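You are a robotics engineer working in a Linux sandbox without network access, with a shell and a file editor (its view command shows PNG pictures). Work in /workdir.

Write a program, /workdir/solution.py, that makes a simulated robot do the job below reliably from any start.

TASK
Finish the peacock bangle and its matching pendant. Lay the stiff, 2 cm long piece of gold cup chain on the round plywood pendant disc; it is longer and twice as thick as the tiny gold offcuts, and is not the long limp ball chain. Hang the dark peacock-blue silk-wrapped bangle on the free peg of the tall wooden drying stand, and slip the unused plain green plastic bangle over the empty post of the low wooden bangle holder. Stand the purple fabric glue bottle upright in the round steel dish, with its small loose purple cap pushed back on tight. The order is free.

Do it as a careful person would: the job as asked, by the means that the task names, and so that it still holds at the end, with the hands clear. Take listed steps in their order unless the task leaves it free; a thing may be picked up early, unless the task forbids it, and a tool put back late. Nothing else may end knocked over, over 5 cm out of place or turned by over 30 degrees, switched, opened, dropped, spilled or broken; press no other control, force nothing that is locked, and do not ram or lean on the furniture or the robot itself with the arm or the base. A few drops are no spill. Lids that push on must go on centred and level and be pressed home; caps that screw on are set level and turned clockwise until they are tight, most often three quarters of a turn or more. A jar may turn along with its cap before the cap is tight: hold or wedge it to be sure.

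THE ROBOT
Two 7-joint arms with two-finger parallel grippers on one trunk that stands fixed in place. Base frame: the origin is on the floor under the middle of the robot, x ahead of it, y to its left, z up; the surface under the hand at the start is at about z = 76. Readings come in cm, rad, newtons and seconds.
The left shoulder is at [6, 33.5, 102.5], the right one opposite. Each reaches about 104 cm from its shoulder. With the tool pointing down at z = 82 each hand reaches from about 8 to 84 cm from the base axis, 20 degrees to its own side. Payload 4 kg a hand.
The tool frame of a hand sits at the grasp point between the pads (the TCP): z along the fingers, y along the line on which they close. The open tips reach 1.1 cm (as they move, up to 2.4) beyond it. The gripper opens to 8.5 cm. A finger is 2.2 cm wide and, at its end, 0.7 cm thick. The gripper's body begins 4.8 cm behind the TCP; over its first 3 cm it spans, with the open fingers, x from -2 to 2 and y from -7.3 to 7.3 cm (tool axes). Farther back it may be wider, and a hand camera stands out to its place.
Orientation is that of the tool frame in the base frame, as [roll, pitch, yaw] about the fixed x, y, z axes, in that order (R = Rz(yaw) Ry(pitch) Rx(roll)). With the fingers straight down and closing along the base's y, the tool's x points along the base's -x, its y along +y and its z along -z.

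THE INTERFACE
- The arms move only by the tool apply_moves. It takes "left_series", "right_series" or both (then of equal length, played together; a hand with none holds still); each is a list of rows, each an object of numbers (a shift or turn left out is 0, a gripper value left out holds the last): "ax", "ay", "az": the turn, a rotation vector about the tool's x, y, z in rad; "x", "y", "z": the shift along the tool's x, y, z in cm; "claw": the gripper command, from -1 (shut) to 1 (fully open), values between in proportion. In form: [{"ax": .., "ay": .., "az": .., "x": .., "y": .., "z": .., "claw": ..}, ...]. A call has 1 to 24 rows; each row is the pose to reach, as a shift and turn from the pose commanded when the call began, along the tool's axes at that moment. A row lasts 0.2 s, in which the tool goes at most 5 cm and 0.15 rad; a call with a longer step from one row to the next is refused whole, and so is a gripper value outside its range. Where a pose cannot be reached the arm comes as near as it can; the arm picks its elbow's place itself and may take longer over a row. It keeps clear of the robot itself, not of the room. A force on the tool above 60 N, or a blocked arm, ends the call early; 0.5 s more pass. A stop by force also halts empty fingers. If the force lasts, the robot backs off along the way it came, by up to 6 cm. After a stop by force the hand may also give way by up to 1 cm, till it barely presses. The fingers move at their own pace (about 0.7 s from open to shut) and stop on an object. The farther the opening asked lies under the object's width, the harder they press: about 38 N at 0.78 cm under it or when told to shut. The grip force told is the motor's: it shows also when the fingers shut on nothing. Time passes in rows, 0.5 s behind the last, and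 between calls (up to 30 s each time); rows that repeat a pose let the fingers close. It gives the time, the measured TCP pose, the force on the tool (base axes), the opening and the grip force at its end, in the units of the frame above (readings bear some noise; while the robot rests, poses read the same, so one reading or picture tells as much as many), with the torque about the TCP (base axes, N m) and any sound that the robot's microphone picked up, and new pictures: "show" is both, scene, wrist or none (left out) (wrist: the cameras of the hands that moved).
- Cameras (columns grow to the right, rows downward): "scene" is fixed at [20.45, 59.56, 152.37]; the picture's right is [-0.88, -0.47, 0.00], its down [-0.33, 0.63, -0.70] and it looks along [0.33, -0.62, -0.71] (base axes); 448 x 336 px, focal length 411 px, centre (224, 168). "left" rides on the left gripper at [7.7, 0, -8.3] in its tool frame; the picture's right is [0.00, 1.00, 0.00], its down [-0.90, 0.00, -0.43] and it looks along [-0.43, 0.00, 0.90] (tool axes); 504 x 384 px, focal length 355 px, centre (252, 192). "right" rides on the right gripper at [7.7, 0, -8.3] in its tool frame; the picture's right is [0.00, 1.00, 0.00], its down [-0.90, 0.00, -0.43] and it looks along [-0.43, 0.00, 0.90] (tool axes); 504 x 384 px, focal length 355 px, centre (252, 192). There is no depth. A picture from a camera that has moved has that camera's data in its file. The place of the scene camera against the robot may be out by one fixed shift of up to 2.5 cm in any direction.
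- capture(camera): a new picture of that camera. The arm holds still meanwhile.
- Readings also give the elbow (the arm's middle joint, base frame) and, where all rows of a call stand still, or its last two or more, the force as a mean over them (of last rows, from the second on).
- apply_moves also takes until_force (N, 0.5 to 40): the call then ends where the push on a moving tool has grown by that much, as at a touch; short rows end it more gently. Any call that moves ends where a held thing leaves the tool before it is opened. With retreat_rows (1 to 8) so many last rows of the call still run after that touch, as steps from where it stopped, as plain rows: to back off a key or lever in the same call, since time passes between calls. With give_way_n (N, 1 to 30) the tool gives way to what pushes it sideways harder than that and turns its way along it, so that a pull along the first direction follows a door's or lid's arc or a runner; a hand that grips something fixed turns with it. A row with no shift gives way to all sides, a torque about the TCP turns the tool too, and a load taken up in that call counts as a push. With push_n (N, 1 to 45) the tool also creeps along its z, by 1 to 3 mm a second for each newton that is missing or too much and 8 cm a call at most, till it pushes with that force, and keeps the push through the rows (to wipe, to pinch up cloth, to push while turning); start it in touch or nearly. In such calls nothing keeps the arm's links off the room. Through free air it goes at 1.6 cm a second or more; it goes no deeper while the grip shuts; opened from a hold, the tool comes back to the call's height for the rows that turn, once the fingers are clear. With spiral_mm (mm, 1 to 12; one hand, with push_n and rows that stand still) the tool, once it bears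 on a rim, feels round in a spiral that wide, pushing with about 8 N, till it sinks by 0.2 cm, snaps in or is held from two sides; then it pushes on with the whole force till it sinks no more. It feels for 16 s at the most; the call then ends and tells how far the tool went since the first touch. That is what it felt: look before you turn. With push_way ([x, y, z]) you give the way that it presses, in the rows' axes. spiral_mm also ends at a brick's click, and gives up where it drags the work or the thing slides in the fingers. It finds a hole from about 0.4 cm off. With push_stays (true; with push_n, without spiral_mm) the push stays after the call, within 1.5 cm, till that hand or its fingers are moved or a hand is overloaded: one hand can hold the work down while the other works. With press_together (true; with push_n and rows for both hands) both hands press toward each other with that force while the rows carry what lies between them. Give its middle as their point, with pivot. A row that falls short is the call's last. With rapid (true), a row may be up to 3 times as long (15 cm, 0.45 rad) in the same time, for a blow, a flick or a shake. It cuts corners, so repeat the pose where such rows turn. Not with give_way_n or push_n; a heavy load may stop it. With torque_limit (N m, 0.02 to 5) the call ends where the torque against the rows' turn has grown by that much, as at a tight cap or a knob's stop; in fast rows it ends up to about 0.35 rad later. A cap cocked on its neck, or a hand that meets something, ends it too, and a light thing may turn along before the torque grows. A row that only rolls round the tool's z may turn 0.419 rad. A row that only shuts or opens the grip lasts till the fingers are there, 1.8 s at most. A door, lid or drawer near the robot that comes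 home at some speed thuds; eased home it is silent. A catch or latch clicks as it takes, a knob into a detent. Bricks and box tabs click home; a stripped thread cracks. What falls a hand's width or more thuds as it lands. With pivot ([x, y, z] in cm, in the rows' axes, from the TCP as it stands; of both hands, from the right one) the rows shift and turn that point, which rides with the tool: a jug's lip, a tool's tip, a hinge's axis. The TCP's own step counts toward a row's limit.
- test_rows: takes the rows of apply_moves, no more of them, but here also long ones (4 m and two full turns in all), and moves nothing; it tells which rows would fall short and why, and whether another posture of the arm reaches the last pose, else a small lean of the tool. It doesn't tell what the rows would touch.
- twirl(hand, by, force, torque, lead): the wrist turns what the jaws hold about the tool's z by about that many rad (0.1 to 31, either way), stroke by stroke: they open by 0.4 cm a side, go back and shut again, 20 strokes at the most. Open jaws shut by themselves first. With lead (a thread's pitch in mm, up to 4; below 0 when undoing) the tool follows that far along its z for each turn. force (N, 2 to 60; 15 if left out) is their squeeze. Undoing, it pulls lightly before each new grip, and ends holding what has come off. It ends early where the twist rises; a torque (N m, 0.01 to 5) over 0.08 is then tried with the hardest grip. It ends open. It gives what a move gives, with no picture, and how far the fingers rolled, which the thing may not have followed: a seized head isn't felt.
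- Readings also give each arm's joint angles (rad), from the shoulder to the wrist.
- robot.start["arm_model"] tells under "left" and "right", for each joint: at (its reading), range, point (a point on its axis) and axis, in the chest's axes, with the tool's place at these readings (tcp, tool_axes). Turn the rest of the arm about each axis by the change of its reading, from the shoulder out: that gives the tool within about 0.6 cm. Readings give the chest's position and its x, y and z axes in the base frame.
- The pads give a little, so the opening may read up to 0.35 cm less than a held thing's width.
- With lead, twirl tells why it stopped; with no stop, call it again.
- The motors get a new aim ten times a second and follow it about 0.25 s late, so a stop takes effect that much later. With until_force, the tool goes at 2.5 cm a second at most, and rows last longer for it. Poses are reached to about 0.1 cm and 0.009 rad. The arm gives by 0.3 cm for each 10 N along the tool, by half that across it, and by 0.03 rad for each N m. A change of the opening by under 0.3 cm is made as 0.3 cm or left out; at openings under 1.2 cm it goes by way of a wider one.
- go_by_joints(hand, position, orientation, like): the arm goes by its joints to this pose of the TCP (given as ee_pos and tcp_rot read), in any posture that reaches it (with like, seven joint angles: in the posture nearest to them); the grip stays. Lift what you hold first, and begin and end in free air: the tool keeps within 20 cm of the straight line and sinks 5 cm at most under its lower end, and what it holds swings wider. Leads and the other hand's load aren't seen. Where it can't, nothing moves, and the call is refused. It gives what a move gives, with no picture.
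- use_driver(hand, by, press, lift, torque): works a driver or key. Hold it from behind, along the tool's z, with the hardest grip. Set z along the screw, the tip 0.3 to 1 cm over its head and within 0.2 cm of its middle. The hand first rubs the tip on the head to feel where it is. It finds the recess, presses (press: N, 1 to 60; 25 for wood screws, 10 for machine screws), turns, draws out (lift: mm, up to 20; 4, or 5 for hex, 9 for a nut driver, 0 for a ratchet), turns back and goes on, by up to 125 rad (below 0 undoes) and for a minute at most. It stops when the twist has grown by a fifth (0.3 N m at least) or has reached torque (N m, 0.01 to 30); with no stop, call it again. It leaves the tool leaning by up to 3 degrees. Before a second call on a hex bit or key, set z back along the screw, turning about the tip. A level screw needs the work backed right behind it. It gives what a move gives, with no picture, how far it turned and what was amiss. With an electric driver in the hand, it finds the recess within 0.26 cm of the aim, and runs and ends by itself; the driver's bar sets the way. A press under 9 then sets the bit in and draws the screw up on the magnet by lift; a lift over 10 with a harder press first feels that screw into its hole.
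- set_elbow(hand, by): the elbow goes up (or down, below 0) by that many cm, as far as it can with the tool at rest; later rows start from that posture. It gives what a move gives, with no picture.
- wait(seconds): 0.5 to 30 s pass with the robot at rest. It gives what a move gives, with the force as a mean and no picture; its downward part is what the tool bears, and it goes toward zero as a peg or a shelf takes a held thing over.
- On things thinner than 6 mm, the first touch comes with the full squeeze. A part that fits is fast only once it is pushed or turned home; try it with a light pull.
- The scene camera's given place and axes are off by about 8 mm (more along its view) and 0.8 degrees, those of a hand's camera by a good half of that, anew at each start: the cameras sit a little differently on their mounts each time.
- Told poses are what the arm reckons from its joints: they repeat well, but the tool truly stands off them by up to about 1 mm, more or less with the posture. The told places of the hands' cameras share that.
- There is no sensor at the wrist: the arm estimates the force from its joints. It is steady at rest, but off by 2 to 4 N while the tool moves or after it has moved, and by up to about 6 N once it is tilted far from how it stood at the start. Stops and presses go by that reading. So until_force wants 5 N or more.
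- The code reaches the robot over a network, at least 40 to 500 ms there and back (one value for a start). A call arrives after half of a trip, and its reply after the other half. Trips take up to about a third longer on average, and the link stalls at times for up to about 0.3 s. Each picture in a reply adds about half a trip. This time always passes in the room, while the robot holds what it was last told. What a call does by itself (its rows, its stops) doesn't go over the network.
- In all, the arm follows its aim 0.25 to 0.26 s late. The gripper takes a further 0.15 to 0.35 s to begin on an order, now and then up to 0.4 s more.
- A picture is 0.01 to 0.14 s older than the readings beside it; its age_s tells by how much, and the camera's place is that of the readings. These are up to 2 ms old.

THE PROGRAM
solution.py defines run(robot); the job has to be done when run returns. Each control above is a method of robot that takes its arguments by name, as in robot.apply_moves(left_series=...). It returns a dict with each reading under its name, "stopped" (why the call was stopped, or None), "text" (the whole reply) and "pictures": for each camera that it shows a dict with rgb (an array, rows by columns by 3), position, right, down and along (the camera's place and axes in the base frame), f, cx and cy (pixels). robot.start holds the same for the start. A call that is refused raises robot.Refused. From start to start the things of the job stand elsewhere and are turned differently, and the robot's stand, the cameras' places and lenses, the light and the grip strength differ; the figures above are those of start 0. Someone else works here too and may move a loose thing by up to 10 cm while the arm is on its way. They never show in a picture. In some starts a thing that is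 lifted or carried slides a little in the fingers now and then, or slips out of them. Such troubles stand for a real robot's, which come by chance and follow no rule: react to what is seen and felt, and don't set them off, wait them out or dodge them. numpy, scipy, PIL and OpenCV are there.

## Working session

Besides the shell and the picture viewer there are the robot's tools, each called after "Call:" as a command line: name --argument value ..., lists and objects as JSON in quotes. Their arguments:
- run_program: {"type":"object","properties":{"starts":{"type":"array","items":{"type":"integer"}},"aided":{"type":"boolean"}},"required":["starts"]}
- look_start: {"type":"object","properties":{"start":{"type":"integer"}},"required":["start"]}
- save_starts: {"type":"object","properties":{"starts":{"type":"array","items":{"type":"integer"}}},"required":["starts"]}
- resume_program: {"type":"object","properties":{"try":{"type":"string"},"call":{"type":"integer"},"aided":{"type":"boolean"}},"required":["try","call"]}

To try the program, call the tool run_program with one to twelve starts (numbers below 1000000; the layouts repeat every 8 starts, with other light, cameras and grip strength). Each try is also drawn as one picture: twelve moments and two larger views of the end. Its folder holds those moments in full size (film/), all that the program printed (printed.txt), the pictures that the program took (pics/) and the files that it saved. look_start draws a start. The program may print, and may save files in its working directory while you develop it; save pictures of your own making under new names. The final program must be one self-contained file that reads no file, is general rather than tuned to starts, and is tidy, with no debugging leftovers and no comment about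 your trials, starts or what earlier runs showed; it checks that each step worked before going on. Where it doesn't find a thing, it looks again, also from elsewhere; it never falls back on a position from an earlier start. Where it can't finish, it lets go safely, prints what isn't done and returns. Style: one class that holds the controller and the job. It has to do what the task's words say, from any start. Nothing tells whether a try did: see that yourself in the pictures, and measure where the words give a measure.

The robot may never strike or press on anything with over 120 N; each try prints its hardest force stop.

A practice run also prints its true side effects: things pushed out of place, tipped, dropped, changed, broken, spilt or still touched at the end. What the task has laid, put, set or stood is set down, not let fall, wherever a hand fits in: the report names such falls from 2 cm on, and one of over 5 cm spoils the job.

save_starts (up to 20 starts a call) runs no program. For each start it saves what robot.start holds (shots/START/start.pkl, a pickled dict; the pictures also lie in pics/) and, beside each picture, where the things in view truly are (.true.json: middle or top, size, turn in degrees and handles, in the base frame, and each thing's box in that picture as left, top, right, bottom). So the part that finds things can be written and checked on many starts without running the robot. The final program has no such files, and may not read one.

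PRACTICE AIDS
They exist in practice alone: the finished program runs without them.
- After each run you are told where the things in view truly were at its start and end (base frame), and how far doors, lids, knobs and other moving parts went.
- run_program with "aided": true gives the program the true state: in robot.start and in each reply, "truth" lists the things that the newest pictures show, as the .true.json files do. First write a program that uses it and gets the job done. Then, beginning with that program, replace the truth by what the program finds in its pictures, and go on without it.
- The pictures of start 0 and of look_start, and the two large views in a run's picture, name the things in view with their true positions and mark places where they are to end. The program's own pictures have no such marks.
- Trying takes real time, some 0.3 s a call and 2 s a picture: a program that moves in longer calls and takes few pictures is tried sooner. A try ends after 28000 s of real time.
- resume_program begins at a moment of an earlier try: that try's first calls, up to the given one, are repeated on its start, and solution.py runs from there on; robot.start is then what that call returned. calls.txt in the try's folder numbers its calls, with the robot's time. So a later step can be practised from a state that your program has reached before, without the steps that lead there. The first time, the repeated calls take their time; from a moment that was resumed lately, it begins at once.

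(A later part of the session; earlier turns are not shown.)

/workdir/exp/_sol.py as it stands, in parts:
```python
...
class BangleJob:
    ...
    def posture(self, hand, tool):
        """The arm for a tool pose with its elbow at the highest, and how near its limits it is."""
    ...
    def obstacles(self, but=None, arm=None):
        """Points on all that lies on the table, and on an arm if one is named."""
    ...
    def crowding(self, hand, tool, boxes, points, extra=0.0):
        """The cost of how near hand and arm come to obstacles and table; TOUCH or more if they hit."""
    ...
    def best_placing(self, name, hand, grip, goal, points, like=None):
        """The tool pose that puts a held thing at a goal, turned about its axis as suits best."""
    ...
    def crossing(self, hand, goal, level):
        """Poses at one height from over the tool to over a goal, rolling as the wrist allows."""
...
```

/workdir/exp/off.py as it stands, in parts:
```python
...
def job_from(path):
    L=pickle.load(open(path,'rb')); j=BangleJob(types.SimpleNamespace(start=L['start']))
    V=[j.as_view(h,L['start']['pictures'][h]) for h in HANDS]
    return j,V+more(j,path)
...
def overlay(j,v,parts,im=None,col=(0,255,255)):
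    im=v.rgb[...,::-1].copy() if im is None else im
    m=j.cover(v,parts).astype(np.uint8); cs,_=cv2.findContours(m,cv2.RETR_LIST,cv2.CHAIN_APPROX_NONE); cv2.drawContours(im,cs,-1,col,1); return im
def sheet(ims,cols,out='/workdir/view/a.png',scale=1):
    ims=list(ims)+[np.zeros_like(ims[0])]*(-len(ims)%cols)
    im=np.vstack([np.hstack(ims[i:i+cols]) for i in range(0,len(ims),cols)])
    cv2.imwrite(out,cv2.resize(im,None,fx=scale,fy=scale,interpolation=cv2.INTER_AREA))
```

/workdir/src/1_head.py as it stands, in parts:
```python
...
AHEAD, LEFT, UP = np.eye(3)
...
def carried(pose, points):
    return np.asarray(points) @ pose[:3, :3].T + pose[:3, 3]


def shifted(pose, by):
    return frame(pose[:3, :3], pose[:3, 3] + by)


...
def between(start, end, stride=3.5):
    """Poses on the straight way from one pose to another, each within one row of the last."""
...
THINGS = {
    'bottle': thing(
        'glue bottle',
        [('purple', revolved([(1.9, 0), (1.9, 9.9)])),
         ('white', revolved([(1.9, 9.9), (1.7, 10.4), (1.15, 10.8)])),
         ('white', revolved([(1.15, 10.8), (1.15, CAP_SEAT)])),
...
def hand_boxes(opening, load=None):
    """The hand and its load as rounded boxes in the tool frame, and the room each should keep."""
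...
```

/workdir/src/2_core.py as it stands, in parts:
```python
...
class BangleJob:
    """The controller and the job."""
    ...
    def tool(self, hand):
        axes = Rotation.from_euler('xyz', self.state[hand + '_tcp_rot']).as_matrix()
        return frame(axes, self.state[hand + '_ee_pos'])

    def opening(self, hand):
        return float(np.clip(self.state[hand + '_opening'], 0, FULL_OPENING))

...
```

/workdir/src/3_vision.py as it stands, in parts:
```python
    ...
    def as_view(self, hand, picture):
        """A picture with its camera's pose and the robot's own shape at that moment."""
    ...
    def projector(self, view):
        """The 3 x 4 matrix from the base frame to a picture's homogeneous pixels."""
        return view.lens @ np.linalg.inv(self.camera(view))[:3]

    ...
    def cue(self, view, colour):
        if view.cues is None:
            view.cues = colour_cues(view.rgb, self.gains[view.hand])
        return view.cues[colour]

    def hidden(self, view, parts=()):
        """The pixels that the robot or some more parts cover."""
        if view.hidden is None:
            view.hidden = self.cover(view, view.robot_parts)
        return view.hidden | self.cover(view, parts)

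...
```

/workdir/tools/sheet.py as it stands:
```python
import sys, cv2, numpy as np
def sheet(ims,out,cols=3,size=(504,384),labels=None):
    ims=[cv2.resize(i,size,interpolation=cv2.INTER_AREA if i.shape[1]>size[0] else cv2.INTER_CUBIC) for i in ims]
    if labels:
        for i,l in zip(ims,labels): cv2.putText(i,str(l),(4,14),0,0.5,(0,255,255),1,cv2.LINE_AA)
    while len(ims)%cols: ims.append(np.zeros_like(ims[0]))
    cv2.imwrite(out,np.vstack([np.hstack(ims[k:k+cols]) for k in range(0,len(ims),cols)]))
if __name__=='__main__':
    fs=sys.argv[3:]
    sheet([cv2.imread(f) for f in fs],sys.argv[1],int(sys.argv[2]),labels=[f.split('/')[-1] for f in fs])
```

View /workdir/runs/010_start8/film.png

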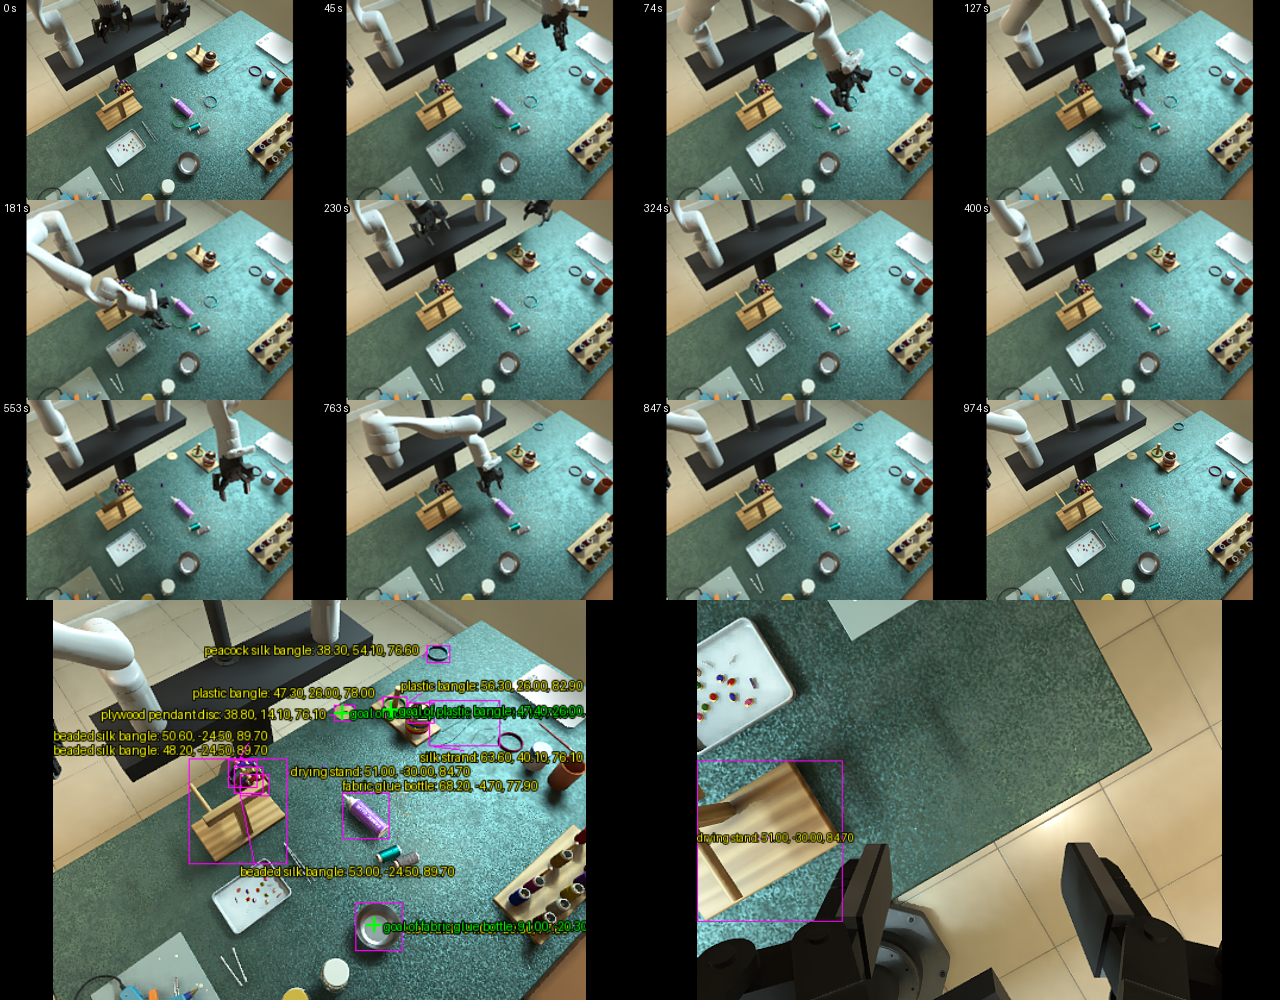

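```bash
cd /workdir/runs/010_start8; ls fits | head -50 | tr '\n' ' '; python3 ../../tools/sheet.py ../../view/a.png 3 fits/067_bottle_r.jpg fits/070_bottle_r.jpg fits/115_green_r.jpg fits/145_peacock_l.jpg fits/149_peacock_l.jpg fits/180_chain_l.jpg; sed -n '1,12p' log.txt | cut -c1-420; grep -E '^(14[0-9]|15[0-2]|17[0-9]|18[0-9]|19[0-9]) ' log.txt | cut -c1-220
```

```text
067_bottle_r.jpg 070_bottle_r.jpg 076_bottle_r.jpg 079_bottle_r.jpg 085_bottle_r.jpg 088_bottle_r.jpg 094_bottle_r.jpg 097_bottle_r.jpg 103_bottle_r.jpg 106_bottle_r.jpg 112_green_r.jpg 115_green_r.jpg 119_green_r.jpg 126_green_l.jpg 126_holder_l.jpg 127_green_r.jpg 127_holder_r.jpg 134_green_l.jpg 135_green_r.jpg 142_peacock_l.jpg 145_peacock_l.jpg 149_peacock_l.jpg 156_bottle_l.jpg 156_cap_l.jpg 156_chain_l.jpg 156_disc_l.jpg 156_dish_l.jpg 156_green_l.jpg 156_holder_l.jpg 156_peacock_l.jpg 156_stand_l.jpg 160_bottle_l.jpg 160_cap_l.jpg 160_chain_l.jpg 160_disc_l.jpg 160_dish_l.jpg 160_green_l.jpg 160_holder_l.jpg 160_peacock_l.jpg 160_stand_l.jpg 163_bottle_l.jpg 163_cap_l.jpg 163_chain_l.jpg 163_disc_l.jpg 163_dish_l.jpg 163_green_l.jpg 163_holder_l.jpg 163_peacock_l.jpg 163_stand_l.jpg 167_peacock_l.jpg   0     0 == survey 
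  1     0 TEST left left hand would fall short: row 21, 22, 23, 24 (row 21: joint 6, 7 at its end (1 is at the shoulder); short by 0.7 cm and 2.566 rad; another posture of the arm reaches the last pose)
  2     2   . l 5  [ 45.19   8.72 112.03] hd39 t0 w8.53 g0 F [0 0 0] q [ 0.3  0.4 -0.5  1.2  0.2  1.6  2.4]  
  3    10 go_by_joints l 0  [ 42.01  56.02 112.02] hd30 t20 w8.53 g0 F [-1  1  1] q [-0.4  0.   0.2  1.7 -0.   1.1  0.1]  
  4    11   . l 3  [ 42.03  55.99 112.01] hd31 t20 w8.53 g0 F [0 2 1] q [-0.4  0.   0.1  1.7 -0.   1.1  0.1]  
  5    11 TEST right right hand would fall short: row 21, 22, 23, 24 (row 21: joint 6, 7 at its end (1 is at the shoulder); short by 0.5 cm and 2.618 rad; another posture of the arm reaches the last pose)
  6    12   . r 3  [ 42.07 -18.48 112.02] hd-90 t0 w8.53 g0 F [1 0 1] q [-0.1  0.2 -0.6  1.4  0.1  1.6  2.6]  
  7    21 go_by_joints r 0  [ 42.   -55.98 112.  ] hd-30 t20 w8.53 g0 F [1 0 2] q [-0.5  0.   0.1  1.7 -0.   1.1  0.1]  
  8    22   . r 3  [ 42.01 -55.97 111.99] hd-30 t20 w8.53 g0 F [1 0 2] q [-0.5  0.   0.1  1.7 -0.   1.1  0.1]  
  9    23   . l 1  [ 42.03  56.   112.01] hd31 t20 w8.53 g0 F [1 1 1] q [-0.4  0.   0.1  1.7 -0.   1.1  0.1]  
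 11    26   . l 13  [ 47.74  30.84 113.64] hd15 t20 w8.53 g0 F [1 1 1] q [-0.1  0.  -0.2  1.6  0.2  1.2 -0.4]  
 14    31   . l 19  [ 47.43  13.67 111.58] hd-55 t20 w8.53 g0 F [0 1 2] q [-0.   0.2 -0.4  1.5 -0.2  1.2  0.7]  
141   240   . l 20  [69.65 12.62 85.19] hd-31 t42 w8.53 g0 F [0 0 3] q [ 0.5  0.8  0.5  1.8 -1.9  0.5  1.9]  
142   240 FIT peacock  [75.14  9.25 76.68] ax [0. 0. 1.] d [-0.04 -0.02  0.  ] 0deg m0.66 v1.00 c0.07
143   241   . l 4  [71.9  11.12 82.28] hd-30 t42 w8.53 g0 F [0 0 1] q [ 0.5  0.9  0.5  1.7 -1.9  0.5  1.9]  
144   245   . l 13 {'until_force': 10} [74.71  9.46 78.45] hd-30 t42 w8.53 g0 F [-1  0  1] q [ 0.5  1.   0.5  1.6 -1.9  0.5  1.9]  
145   245 FIT peacock  [75.05  9.27 76.68] ax [0. 0. 1.] d [-0.09  0.03  0.  ] 0deg m0.56 v0.70 c0.05
146   246   . l 3  [74.71  9.46 78.46] hd-30 t42 w8.53 g0 F [-1  0  1] q [ 0.5  1.   0.5  1.6 -1.9  0.5  1.9]  
147   248   . l 1  [74.69  9.46 78.65] hd-30 t42 w6.19 g3 F [-1  1  2] q [ 0.5  1.   0.5  1.6 -1.9  0.5  1.9]  
147   248 == lift 
148   249   . l 5  [74.69  9.56 82.58] hd-30 t42 w6.19 g2 F [1 2 0] q [ 0.5  0.9  0.5  1.6 -1.8  0.5  1.7]  
149   249 FIT peacock hand [74.86  9.47 80.35] ax [-0.13  0.07  0.99] d [-0.33  0.01  0.05] 9deg m0.56 v0.58 c0.05
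149   249 == put peacock
149   249 SETBACK <run_path>.Setback: the left hand has no free way
150   252 == put peacock
150   252 SETBACK <run_path>.Setback: the left hand has no free way
151   254 == put peacock
151   254 SETBACK <run_path>.Setback: the left hand has no free way
152   257 == look_round 
170   287 FIT peacock  [74.97  9.42 76.68] ax [0. 0. 1.] d [-0.13  0.02  0.  ] 0deg m0.56 v0.69 c0.05
171   289   . l 3  [74.61  9.62 78.55] hd-29 t42 w8.47 g0 F [2 1 1] q [ 0.5  1.   0.5  1.6 -1.9  0.5  1.9]  
172   290   . l 1  [74.62  9.62 78.54] hd-29 t42 w6.15 g3 F [0 2 3] q [ 0.5  1.   0.5  1.6 -1.9  0.5  1.9]  
172   290 == lift 
173   292   . l 5  [74.65  9.59 82.54] hd-29 t42 w6.15 g2 F [0 2 0] q [ 0.5  0.9  0.5  1.6 -1.8  0.5  1.7]  
174   292 FIT peacock hand [74.95  9.43 80.52] ax [-0.07  0.04  1.  ] d [-0.16 -0.    0.08] 4deg m0.54 v0.58 c0.05
174   292 == put peacock
174   292 SETBACK <run_path>.Setback: the left hand has no free way
175   295 == put peacock
175   295 SETBACK <run_path>.Setback: the left hand has no free way
176   297 PLAN chain ('left', np.float64(0.2))
176   297 == pick chain
177   300   . l 1  [74.67  9.59 82.49] hd-29 t42 w4.39 g33 F [0 1 0] q [ 0.5  0.9  0.5  1.6 -1.8  0.5  1.7]  
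179   305   . l 19  [38.73 -6.27 88.06] hd-166 t0 w4.32 g34 F [ 0  1 -1] q [ 1.4  0.8  0.9  1.5 -0.7  1.2  0.5]  
180   305 FIT chain  [38.7  -6.28 76.21] ax [-0.67  0.74  0.  ] d [ 0.02 -0.04  0.  ] 0deg m0.85 v1.00 c0.06
181   307   . l 4  [38.7  -6.26 83.82] hd-153 t0 w4.28 g34 F [ 2  1 -1] q [ 1.4  0.8  0.9  1.6 -0.7  1.1  0.5]  
182   309   . l 12 {'until_force': 10} [38.69 -6.37 80.91] hd78 t0 w4.32 g34 F [1 0 0] q [ 1.4  0.9  0.8  1.6 -0.7  1.   0.6] STOP stopped in row 8 (left hand): the force on the tool changed by as much as was asked; the 
182   309 SETBACK <run_path>.Setback: the fingers met something
184   313   . l 7  [38.76 -6.17 88.02] hd-166 t0 w4.32 g34 F [ 0 -1  0] q [ 1.4  0.8  0.9  1.5 -0.6  1.1  0.5]  
184   313 PLAN chain ('right', np.float64(0.4))
184   313 == pick chain
186   319   . l 21  [ 40.9   35.35 111.94] hd30 t13 w4.32 g34 F [ 3 -2 -2] q [ 1.5 -0.3  1.1  1.7  0.5  1.4 -0.5]  
187   322   . l 10  [ 41.9   56.04 111.92] hd30 t20 w4.32 g34 F [ 1 -1  0] q [ 1.3 -0.5  1.3  1.7  0.7  1.3 -0.6]  
188   324   . r 1  [ 42.01 -55.98 112.14] hd-31 t20 w1.63 g0 F [ 0 -1  2] q [-0.4  0.   0.1  1.7 -0.   1.1  0.1]  
190   329   . r 21  [ 38.72  -6.29 101.76] hd-9 t0 w1.63 g0 F [1 0 1] q [ 0.3  0.3 -0.5  1.6  0.2  1.3 -1.7]  
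191   331   . r 6  [38.64 -6.27 87.84] hd-138 t0 w1.63 g0 F [1 1 1] q [ 0.4  0.5 -0.4  1.8  0.3  0.9 -1.8]  
192   331 FIT chain  [38.61 -6.4  76.21] ax [-0.67  0.74  0.  ] d [-0.09 -0.12  0.  ] 0deg m0.90 v1.00 c0.00
193   332   . r 4  [38.64 -6.38 83.86] hd71 t0 w1.63 g0 F [2 0 0] q [ 0.4  0.6 -0.4  1.9  0.3  0.7 -1.8]  
194   336   . r 12 {'until_force': 10} [38.56 -6.45 78.84] hd-167 t0 w1.63 g0 F [0 0 1] q [ 0.4  0.7 -0.3  1.9  0.4  0.6 -1.9]  
195   336 FIT chain  [39.22 -5.84 76.21] ax [-0.67  0.74  0.  ] d [0.61 0.56 0.  ] 0deg m-0.00 v0.00 c0.02
195   336 SETBACK <run_path>.Setback: it is not where it was
197   340   . r 9  [38.63 -6.25 87.92] hd-167 t0 w1.63 g0 F [0 0 0] q [ 0.4  0.5 -0.4  1.8  0.3  0.9 -1.8]  
197   340 == look_round 
198   342   . r 1  [38.63 -6.25 87.91] hd-167 t0 w8.53 g0 F [0 0 0] q [ 0.4  0.5 -0.4  1.8  0.3  0.9 -1.8]  
```

View /workdir/view/a.png

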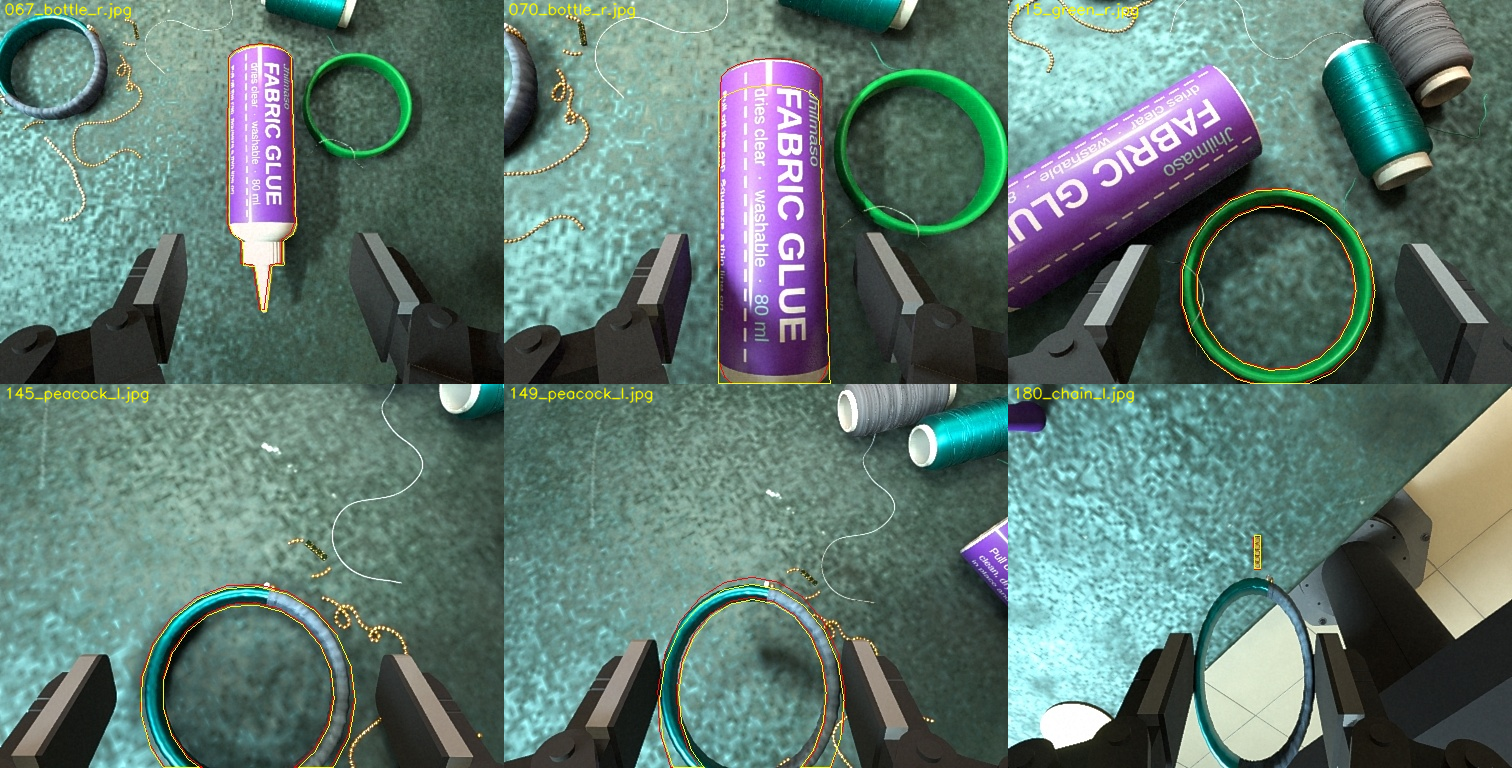

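```bash
cd /workdir/runs/010_start8; python3 ../../tools/sheet.py ../../view/a.png 3 fits/119_green_r.jpg fits/126_green_l.jpg fits/127_green_r.jpg fits/134_green_l.jpg fits/135_green_r.jpg fits/195_chain_r.jpg; cat ../../exp/off.py
```

```text
"""offline harness: build a BangleJob from a logged run"""
import sys,pickle,time,glob,numpy as np,cv2,types
np.set_printoptions(precision=2,suppress=True,linewidth=170)
import os
src=''.join(open(f).read() for f in sorted(glob.glob('/workdir/src/[0-9]*.py')))
open('/workdir/exp/_sol.py','w').write(src)
sys.path.insert(0,'/workdir/exp')
from _sol import *
import _sol as S
def job_from(path):
    L=pickle.load(open(path,'rb')); j=BangleJob(types.SimpleNamespace(start=L['start']))
    V=[j.as_view(h,L['start']['pictures'][h]) for h in HANDS]
    return j,V+more(j,path)
def more(j,path):
    V=[]
    for d in pickle.load(open(path,'rb'))['log']:
        if d['cam']=='scene' or d['tag']: continue
        j.state.update({k:v for k,v in d.items() if k not in('pic','cam','tag')}); V.append(j.as_view(d['cam'],d['pic'])); V[-1].state=dict(j.state)
    return V
def overlay(j,v,parts,im=None,col=(0,255,255)):
    im=v.rgb[...,::-1].copy() if im is None else im
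    m=j.cover(v,parts).astype(np.uint8); cs,_=cv2.findContours(m,cv2.RETR_LIST,cv2.CHAIN_APPROX_NONE); cv2.drawContours(im,cs,-1,col,1); return im
def sheet(ims,cols,out='/workdir/view/a.png',scale=1):
    ims=list(ims)+[np.zeros_like(ims[0])]*(-len(ims)%cols)
    im=np.vstack([np.hstack(ims[i:i+cols]) for i in range(0,len(ims),cols)])
    cv2.imwrite(out,cv2.resize(im,None,fx=scale,fy=scale,interpolation=cv2.INTER_AREA))
```

View /workdir/view/a.png

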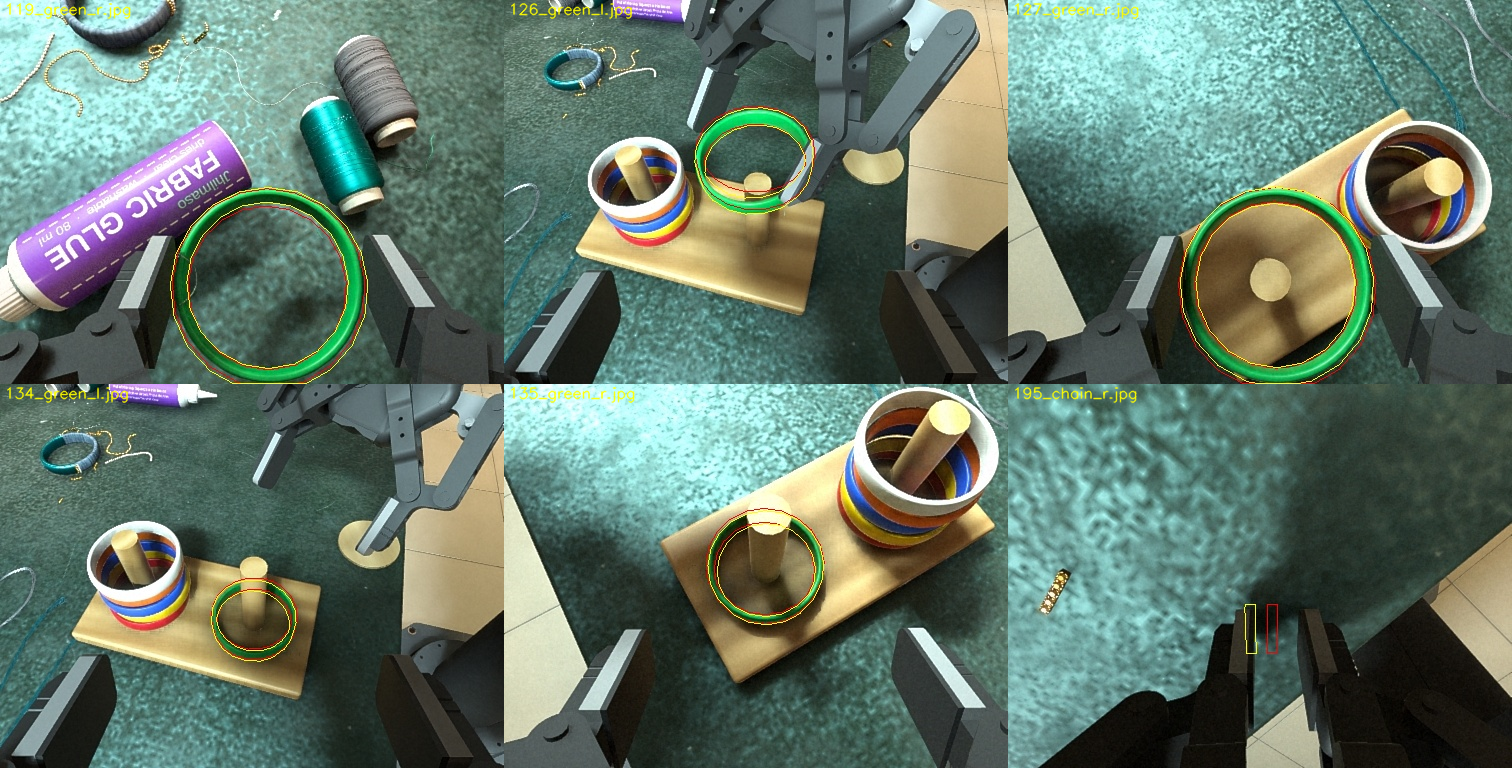

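```bash
cd /workdir; grep -l -i wisp -r shots/*/ runs/*/ start0 2>/dev/null | head; ls runs; cat > exp/ld.py <<'EOF'
from off import *
def load(run):
    d=pickle.load(open(glob.glob('/workdir/runs/%s*/dev.pkl'%run)[0],'rb'))
    j=BangleJob(types.SimpleNamespace(start=d['start'],Refused=RuntimeError))
    j.clutter,j.table,j.mounts,j.gains=d['world']; j.pics=d['pics']
    return j
def at(j,n,hand=None):
    p=[p for p in j.pics if p['n']==n and hand in (None,p['hand'])][0]
    j.state.update(p['state']); j.places=dict(p['places']); j.held=p['held'] and Record(**vars(p['held']))
    return j.as_view(p['hand'],dict(p['pic'],rgb=cv2.imdecode(p['png'],1)))
def crop(j,v,pt,half,size=500):
    s=carried(j.projector(v),np.array([pt]))[0]; c=s[:2]/s[2]; k=size/2/(half*v.lens[0,0]/s[2])
    return cv2.warpAffine(v.rgb[...,::-1],np.array([[k,0,size/2-k*c[0]],[0,k,size/2-k*c[1]]]),(size,size),flags=cv2.INTER_CUBIC)
EOF
cd exp; python3 - <<'EOF'
from ld import *
j=load('010')
ims=[]
for n in (67,70,112,115):
    v=at(j,n); ims.append(crop(j,v,(72,-9,76.6),4))
v=at(j,119); ims.append(crop(j,v,(72,-9,80.8),4))
v=at(j,127); ims.append(crop(j,v,(47.5,26,87.6),5))
sheet([np.clip(255*(i/255.)**.7,0,255).astype(np.uint8) for i in ims],3)
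EOF
```

```text
shots/12/start.pkl
shots/14/start.pkl
shots/15/start.pkl
shots/18/start.pkl
shots/2/start.pkl
shots/3/start.pkl
shots/4/start.pkl
shots/5/start.pkl
shots/7/start.pkl
runs/003_start8/log.pkl
002_start5
003_start8
004_start8
005_start8
006_start8
007_start8
008_start1
009_start14
009_start15
009_start3
009_start4
009_start5
009_start8
010_start8
```

View /workdir/view/a.png

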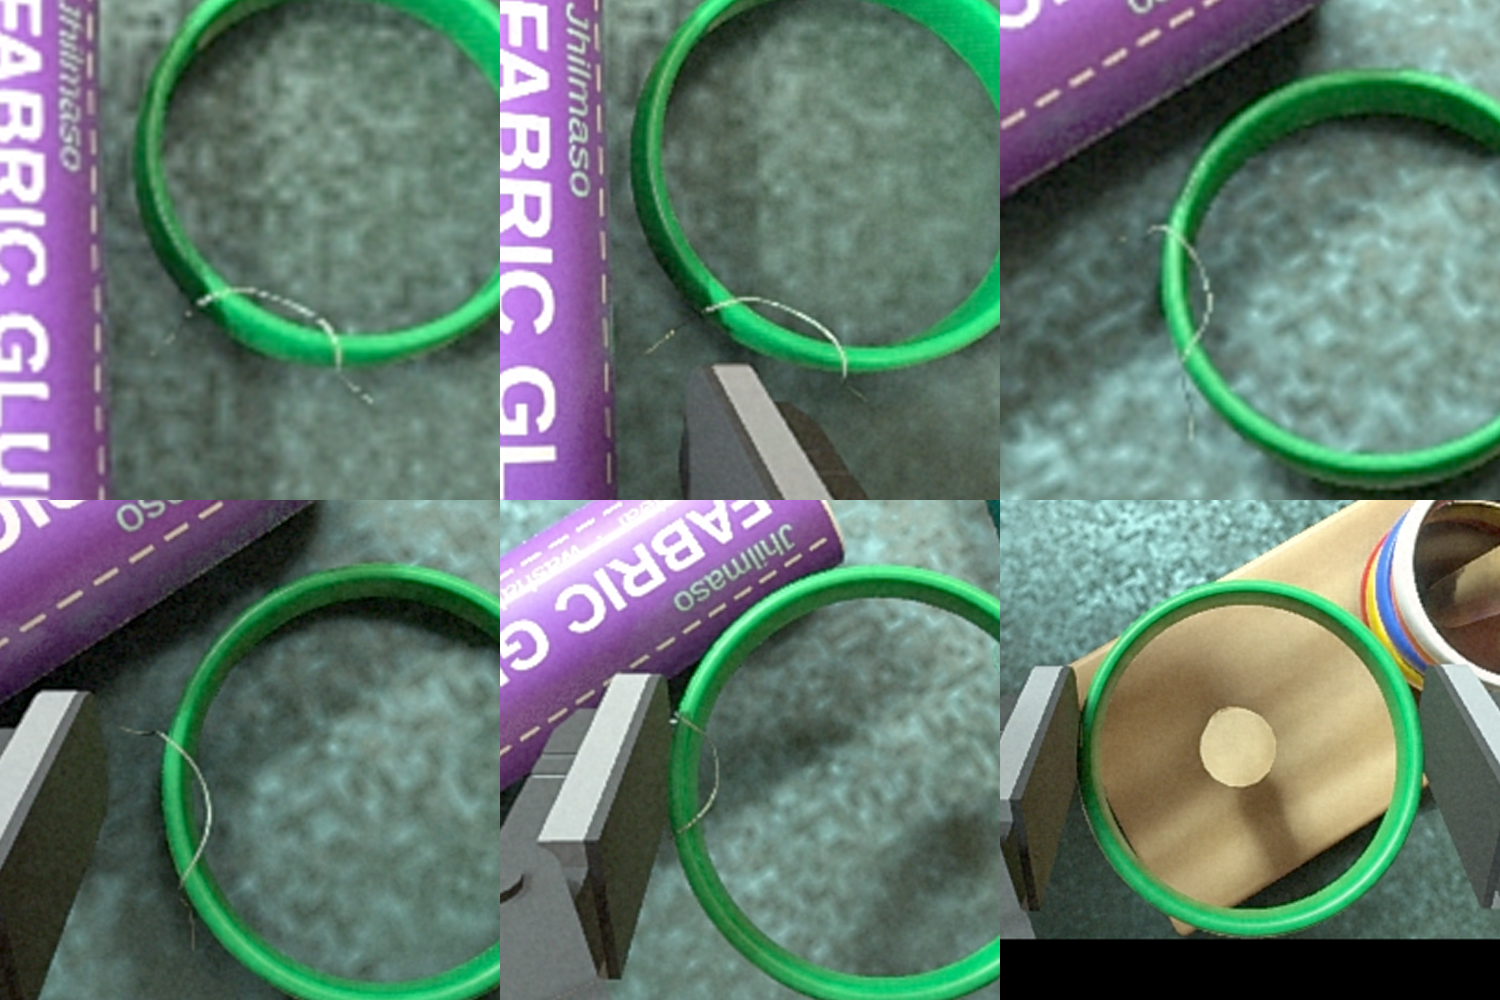

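```bash
cd /workdir/exp; python3 - <<'EOF'
from ld import *
import re
L=pickle.load(open('/workdir/runs/003_start8/log.pkl','rb'))
s=open('/workdir/runs/003_start8/log.pkl','rb').read()
for m in list(re.finditer(b'(?i)wisp',s))[:3]: print(s[max(0,m.start()-30):m.end()+30])
s=open('/workdir/shots/3/start.pkl','rb').read()
for m in list(re.finditer(b'(?i)wisp',s))[:3]: print(s[max(0,m.start()-30):m.end()+30])
ims=[]
for st in (8,3,5,4,14,15):
    j,V=job_from('/workdir/runs/009_start%d/log.pkl'%st)
    w=pickle.load(open('w%d.pkl'%st,'rb'))
    print(type(w), [type(x) for x in w] if not isinstance(w,dict) else w.keys())
    break
EOF
cat t1.py; cat ../runs/00[5-7]_start8/printed.txt | tail -30
```

```text
b'\x8e\x83m\x97\x8br\x9d\x94v\xa1\x98s\x9e\x93q\x98\x8dp\x94\x88p\x92\x86i\x87{c\x80sZwiSpdb\x7fs}\x9c\x8f\x80\x9d\x90t\x92\x84k\x8a}k\x8b~n\x8f\x83n\x91\x85k\x8f\x84i\x8e'
b'\x92\x88a\x8a\x80]\x85|[\x81v\\\x82wa\x85{b\x84z^~u^}qa~rZwiSpcMm`Lk^Wvh`\x81tb\x85yg\x8c\x81i\x91\x86j\x93\x88m\x94\x8ak\x90'
b'yq[~t^\x83xc\x8b\x81i\x92\x88p\x98\x8do\x97\x8ap\x93\x87r\x91\x84d\x82tZwiSpaUsca\x7foi\x89z}\x9e\x8fu\x96\x88g\x87y_}q^|nn\x89yk~'
b'lNvrNuqChc=a^T|zh\x96\x94_\x8c\x8aZ\x85\x82[\x85\x81PxwIspOzx_\x8a\x89[\x84\x82Gli=`\\EgcGjgW|y_\x85\x82Qvs'
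b'{nXwkTpdNi\\H_SH^RLbWPh\\Rl`XsfZwiSpbQoaYxk]|pOl^D^QE_RKeXPk]Pm_Wt'
<class 'tuple'> [<class 'dict'>, <class 'numpy.ndarray'>, <class 'numpy.float64'>, <class 'dict'>, <class 'dict'>]
from off import *
from col import TR
for s in map(int,sys.argv[1:]):
    t=time.time(); j,V=job_from(f'runs/009_start{s}/log.pkl'); j.calibrate(V)
    print(s,'table %.2f'%j.table,[j.mounts[h][:3,3] for h in HANDS],'%.1fs'%(time.time()-t))
    (dx,dy),ch,di,dish=TR[s]
    T=dict(bottle=(68.2+dx,.3+dy),cap=(52+dx,1+dy),green=(73.55+dx,-5.4+dy),peacock=(75.1+dx,14.2+dy),stand=(51+dx,-25+dy),holder=(52+dx,31+dy),dish=dish,disc=di,chain=ch[:2])
    for n in THINGS:
        t=time.time(); F=[]; f0=j.fit
        def spy(*a,**k): r=f0(*a,**k); F.append(r); return r
        j.fit=spy; ok=j.search(n,V); j.fit=f0
        P=j.places.get(n,np.eye(4)); c=carried(P,THINGS[n].middle)
        print('  %-8s'%n,'err',c[:2]-T[n],'z%.1f'%c[2],'yaw %4.0f det %d'%(np.degrees(np.arctan2(*(P[1::-1,0] if abs(P[2,2])>.7 else P[1::-1,2]))),round(np.linalg.det(P))),' '.join('%.2f/%.2f%s'%(f.match,f.cluttered,'' if np.linalg.norm(carried(f.pose,THINGS[n].middle)[:2]-T[n])<2 else '@%d,%d'%tuple(f.pose[:2,3])) for f in F[::2 if n=='chain' else 1][:5]),'%.1fs'%(time.time()-t))
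    t=time.time(); j.map_clutter(V); print('  clutter',len(j.clutter),'%.1fs'%(time.time()-t))
    pickle.dump((j.places,j.clutter,j.table,j.mounts,j.gains),open(f'exp/w{s}.pkl','wb'))
    T peacock silk bangle [42.4, -35.8, 92.1] -69.0 34
    T drying peg None -88.0 None
left move [ 49.12 -34.97  90.65] err [-6.4  -0.23  2.91] 0.0224 stop stopped in row 6 (left hand): the force on the tool changed by as much as was asked; the commanded pose now lies on the row's line, as far along as the tool got F [2.5, -1.2, 2.4] open 4.35 32.7 q [1.625, 0.963, 0.646, 1.208, 0.36, 0.524, -1.812] t 155.8
    ['stops so far: 2', "stopped in row 6 (left hand): the force on the tool changed by as much as was asked; the commanded pose now lies on the row's line, as far along as the tool got"]
    T peacock silk bangle [43.4, -35.9, 91.9] -69.0 35
    T drying peg None -86.0 None
left move [ 42.72 -35.2   93.56] err [-0.1   0.05 -0.14] 0.0038 stop None F [1.0, 1.5, 2.8] open 8.47 0.0 q [1.625, 0.963, 0.644, 1.208, 0.358, 0.527, -1.81] t 157.7
    T peacock silk bangle [43.5, -36.0, 77.7] -86.0 19
    T drying peg None -87.0 None
left move [ 36.26 -32.46  99.19] err [0.04 0.02 0.02] 0.004 stop None F [0.6, 1.6, 1.3] open 8.47 0.1 q [1.667, 0.778, 0.471, 1.302, 0.625, 0.689, -1.991] t 159.7
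    T peacock silk bangle [43.5, -36.0, 77.7] -86.0 19
    T drying peg None -87.0 None
left move [ 45.  -5. 103.] err [-0.2   0.03  0.14] 0.0042 stop None F [-1.7, 0.6, 2.1] open 8.47 0.0 q [0.201, 0.464, -0.841, 1.532, 0.449, 0.969, -0.286] t 162.8
left move [38.6 -6.3 86.5] err [ 0.05 -0.02 -0.06] 0.0085 stop None F [1.3, -0.4, 1.2] open 1.97 0.1 q [0.485, 0.77, -0.686, 1.525, 0.543, 1.044, -0.478] t 164.4
left move [38.6 -6.3 79.5] err [ 0.04 -0.02 -0.08] 0.0063 stop None F [1.8, -0.3, 1.6] open 1.97 0.1 q [0.515, 0.869, -0.618, 1.585, 0.602, 0.888, -0.52] t 165.8
left move [38.6 -6.3 77.5] err [0.   0.09 0.91] 0.0041 stop stopped in row 8 (left hand): the force on the tool changed by as much as was asked; the commanded pose now lies on the row's line, as far along as the tool got F [0.6, -0.6, 2.0] open 1.97 0.8 q [0.52, 0.881, -0.606, 1.595, 0.613, 0.866, -0.522] t 168.2
    ['stops so far: 2', "stopped in row 8 (left hand): the force on the tool changed by as much as was asked; the commanded pose now lies on the row's line, as far along as the tool got"]
left move [38.6  -6.21 78.46] err [ 0.01 -0.01 -0.05] 0.0041 stop None F [0.9, -0.6, 1.7] open 1.97 0.1 q [0.52, 0.881, -0.606, 1.593, 0.613, 0.864, -0.522] t 169.1
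left move [38.61 -6.22 78.41] err [-0.03 -0.04  0.04] 0.0092 stop None F [-0.6, -0.4, 0.1] open 0.37 34.1 q [0.522, 0.881, -0.604, 1.593, 0.611, 0.864, -0.529] t 170.8
    ['stops so far: 2']
    T gold cup chain [38.6, -6.4, 76.2] -48.0 0
left move [38.6 -6.3 82.5] err [-0.03 -0.02 -0.01] 0.0062 stop None F [-0.5, 0.0, 1.7] open 0.37 34.7 q [0.503, 0.815, -0.639, 1.573, 0.567, 0.939, -0.49] t 172.2
    T gold cup chain [38.6, -6.4, 80.2] -48.0 1
left move [38.7 14.1 81.8] err [0.05 0.01 0.16] 0.0064 stop None F [0.4, 1.9, 1.0] open 0.37 34.5 q [0.051, 0.621, -0.668, 2.035, 0.609, 0.689, -0.271] t 174.3
left move [38.7 14.1 77.8] err [-0.01  0.01  0.91] 0.0084 stop stopped in row 19 (left hand): the force on the tool changed by as much as was asked; the commanded pose now lies on the row's line, as far along as the tool got F [-1.1, 0.6, 0.9] open 0.37 34.3 q [0.112, 0.681, -0.588, 2.058, 0.674, 0.604, -0.339] t 178.8
left move [38.69 14.11 78.81] err [0.02 0.04 0.01] 0.0065 stop None F [-0.5, 1.6, 1.5] open 0.37 34.2 q [0.099, 0.675, -0.593, 2.065, 0.672, 0.592, -0.33] t 179.9
left move [38.71 14.15 78.82] err [ 0.01 -0.01  0.  ] 0.0 stop None F [-0.5, 1.7, 1.4] open 1.5 0.1 q [0.099, 0.675, -0.593, 2.065, 0.672, 0.592, -0.33] t 181.2
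left move [38.7 14.1 86.8] err [ 0.   -0.02 -0.07] 0.0036 stop None F [-0.7, 2.3, -0.9] open 1.5 0.1 q [-0.016, 0.529, -0.75, 1.984, 0.496, 0.813, -0.175] t 182.3
    T gold cup chain [38.7, 14.0, 76.5] -48.0 0
    T plywood pendant disc [38.7, 14.1, 76.1] 116.0 0
```

```bash
cd /workdir; python3 - <<'EOF'
import sys; sys.path.insert(0,'exp')
from ld import *
ims=[]
for st in (8,3,5,4,14,15):
    j,V=job_from('/workdir/runs/009_start%d/log.pkl'%st)
    j.places,j.clutter,j.table,j.mounts,j.gains=pickle.load(open('exp/w%d.pkl'%st,'rb'))
    c=j.places['green'][:3,3]
    def q(v):
        s=carried(j.projector(v),np.array([c]))[0]; p=s[:2]/s[2]
        return s[2] if 50<p[0]<450 and 50<p[1]<230 else 1e3
    V.sort(key=q)
    for v in V[:2]: ims.append(crop(j,v,c,6,375))
sheet([np.clip(255*(i/255.)**.7,0,255).astype(np.uint8) for i in ims],4)
EOF
```

```text
(no output)
```

View /workdir/view/a.png

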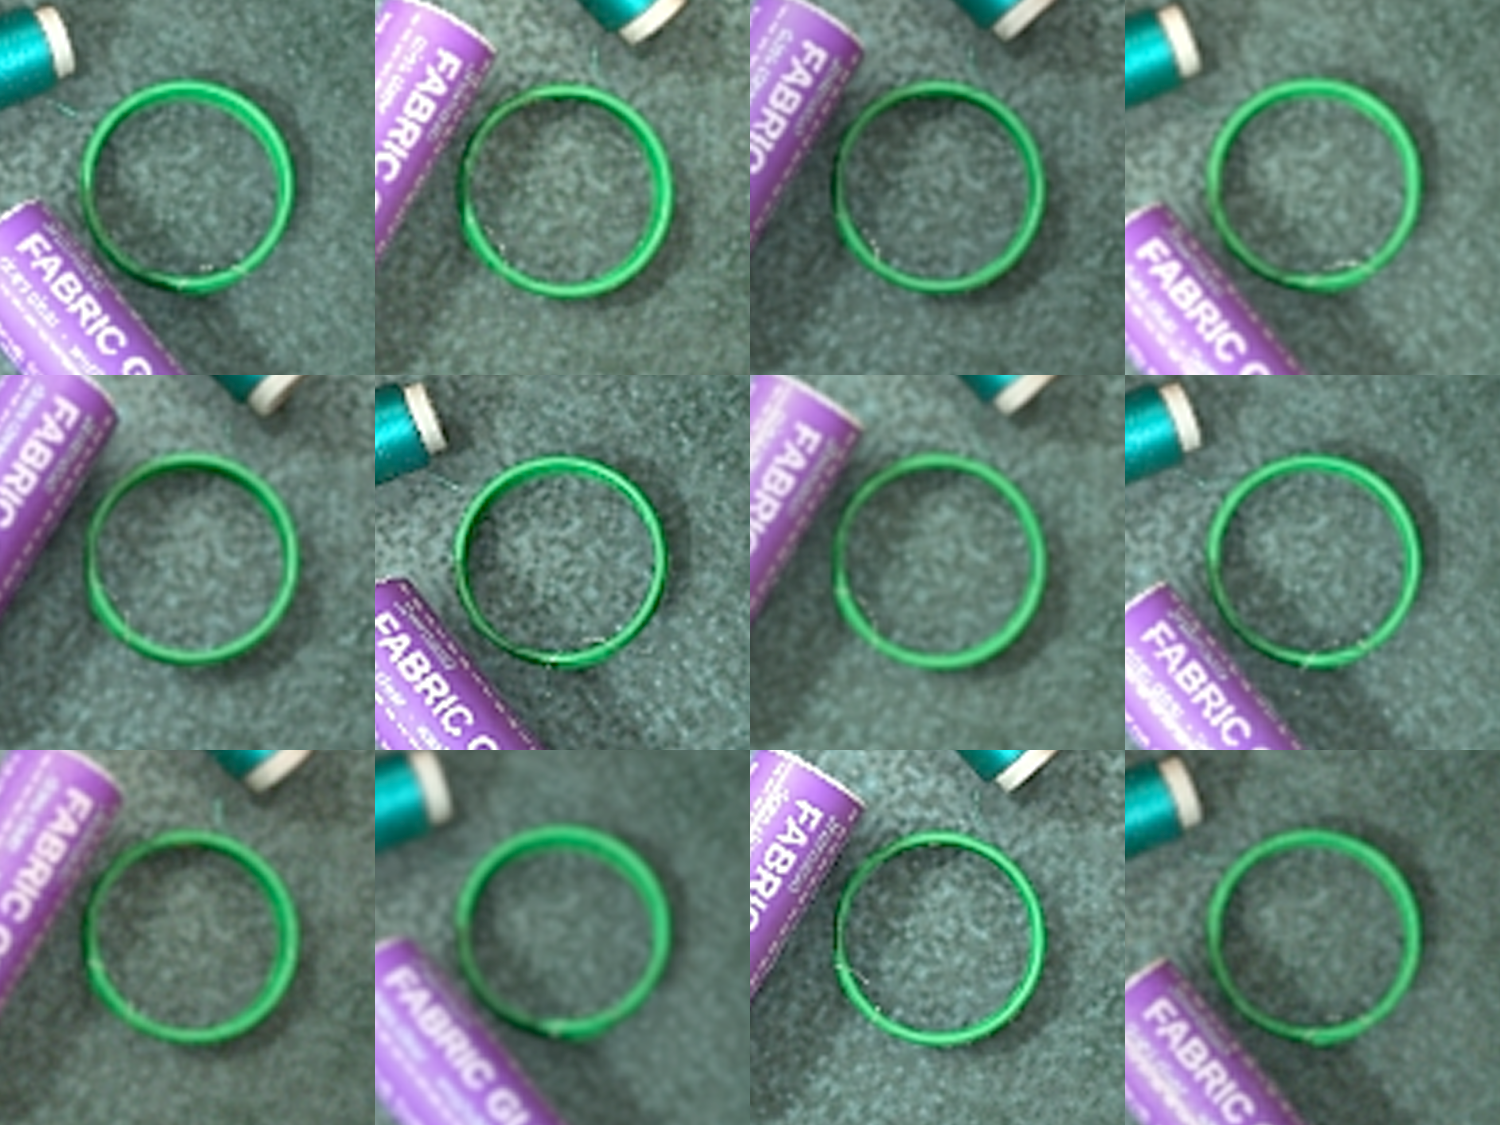

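```bash
cd /workdir
cd exp; python3 - <<'EOF'
from ld import *
j=load('010')
v=at(j,70)
c=lambda n:cv2.cvtColor((255*j.cue(v,n)).astype(np.uint8),cv2.COLOR_GRAY2BGR)
ims=[overlay(j,v,[],np.where(j.hidden(v)[...,None],v.rgb[...,::-1]//2+[0,0,90],v.rgb[...,::-1]).astype(np.uint8)),c('purple'),c('white')]
v=at(j,149); ims+=[np.where(j.hidden(v)[...,None],v.rgb[...,::-1]//2+[0,0,90],v.rgb[...,::-1]).astype(np.uint8),c('peacock')]
v=at(j,126); ims+=[np.where(j.hidden(v)[...,None],v.rgb[...,::-1]//2+[0,0,90],v.rgb[...,::-1]).astype(np.uint8)]
sheet(ims,3)
v=at(j,149)
hand='left'; name='peacock'
goal=j.goal(name); tool=j.best_placing(name,hand,j.held.grip,goal,j.obstacles()).tool
print(tool, j.posture(hand,tool))
g=shifted(tool,goal.stations[0]+9*UP)
start,points=j.tool(hand),j.obstacles(arm='right')
boxes=hand_boxes(j.opening(hand),carried(j.held.grip,THINGS[name].corners))
for rise in (0,9,21):
    across=j.crossing(hand,g,max(start[2,3],g[2,3])+rise)
    print(rise,np.array([j.crowding(hand,p,boxes,points,2) for p in across]).round(0))
    print(np.array([j.crowding(hand,p,boxes,points) for p in between(start,across[0])[1:]+between(across[-1],g)[:-1]]).round(0))
EOF
```

```text
[[ -0.67   0.01   0.74  47.43]
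 [ -0.19   0.96  -0.18 -35.45]
 [ -0.72  -0.27  -0.64  90.02]
 [  0.     0.     0.     1.  ]] namespace(joints=[np.float64(1.288784753319246), np.float64(1.0755459238489875), 0, np.float64(0.9051569313205409), np.float64(0.9862010388010258), np.float64(0.9164869085535478), np.float64(1.2038978051236935)], twist=np.float64(2.1900988439247193), azimuth=np.float64(-1.288784753319246), span=array([ 18.33, -63.26,   7.47]), stretch=np.float64(66.2858625204352), wrist=array([ 24.46, -29.74, 109.96]), elbow=array([ 16.43,  -2.04, 122.49]), strain=np.float64(0.5170792670819403))
0 [ 0.  0.  0.  0.  0.  0.  0.  0.  0.  0.  0.  0.  0.  0.  0.  0.  0.  0.  1.  0.  0.  0.  0.  2. 84.]
[0. 0. 0. 0. 0.]
9 [ 0.  0.  0.  0.  0.  0.  0.  0.  0.  0.  0.  0.  0.  0.  0.  0.  0.  0.  0.  0.  0.  0.  0.  2. 84.]
[ 0.  0.  0.  0.  0.  0.  0. 84. 84.]
21 [ 0.  0.  0.  0.  0.  0.  0.  0.  0.  0.  0.  0.  0.  0.  0.  0.  0.  0.  0.  0.  0.  0.  1.  3. 84.]
[ 0.  0.  0.  0.  0.  0.  0.  0.  0.  0.  0. 44. 84. 84. 84. 84.]
```

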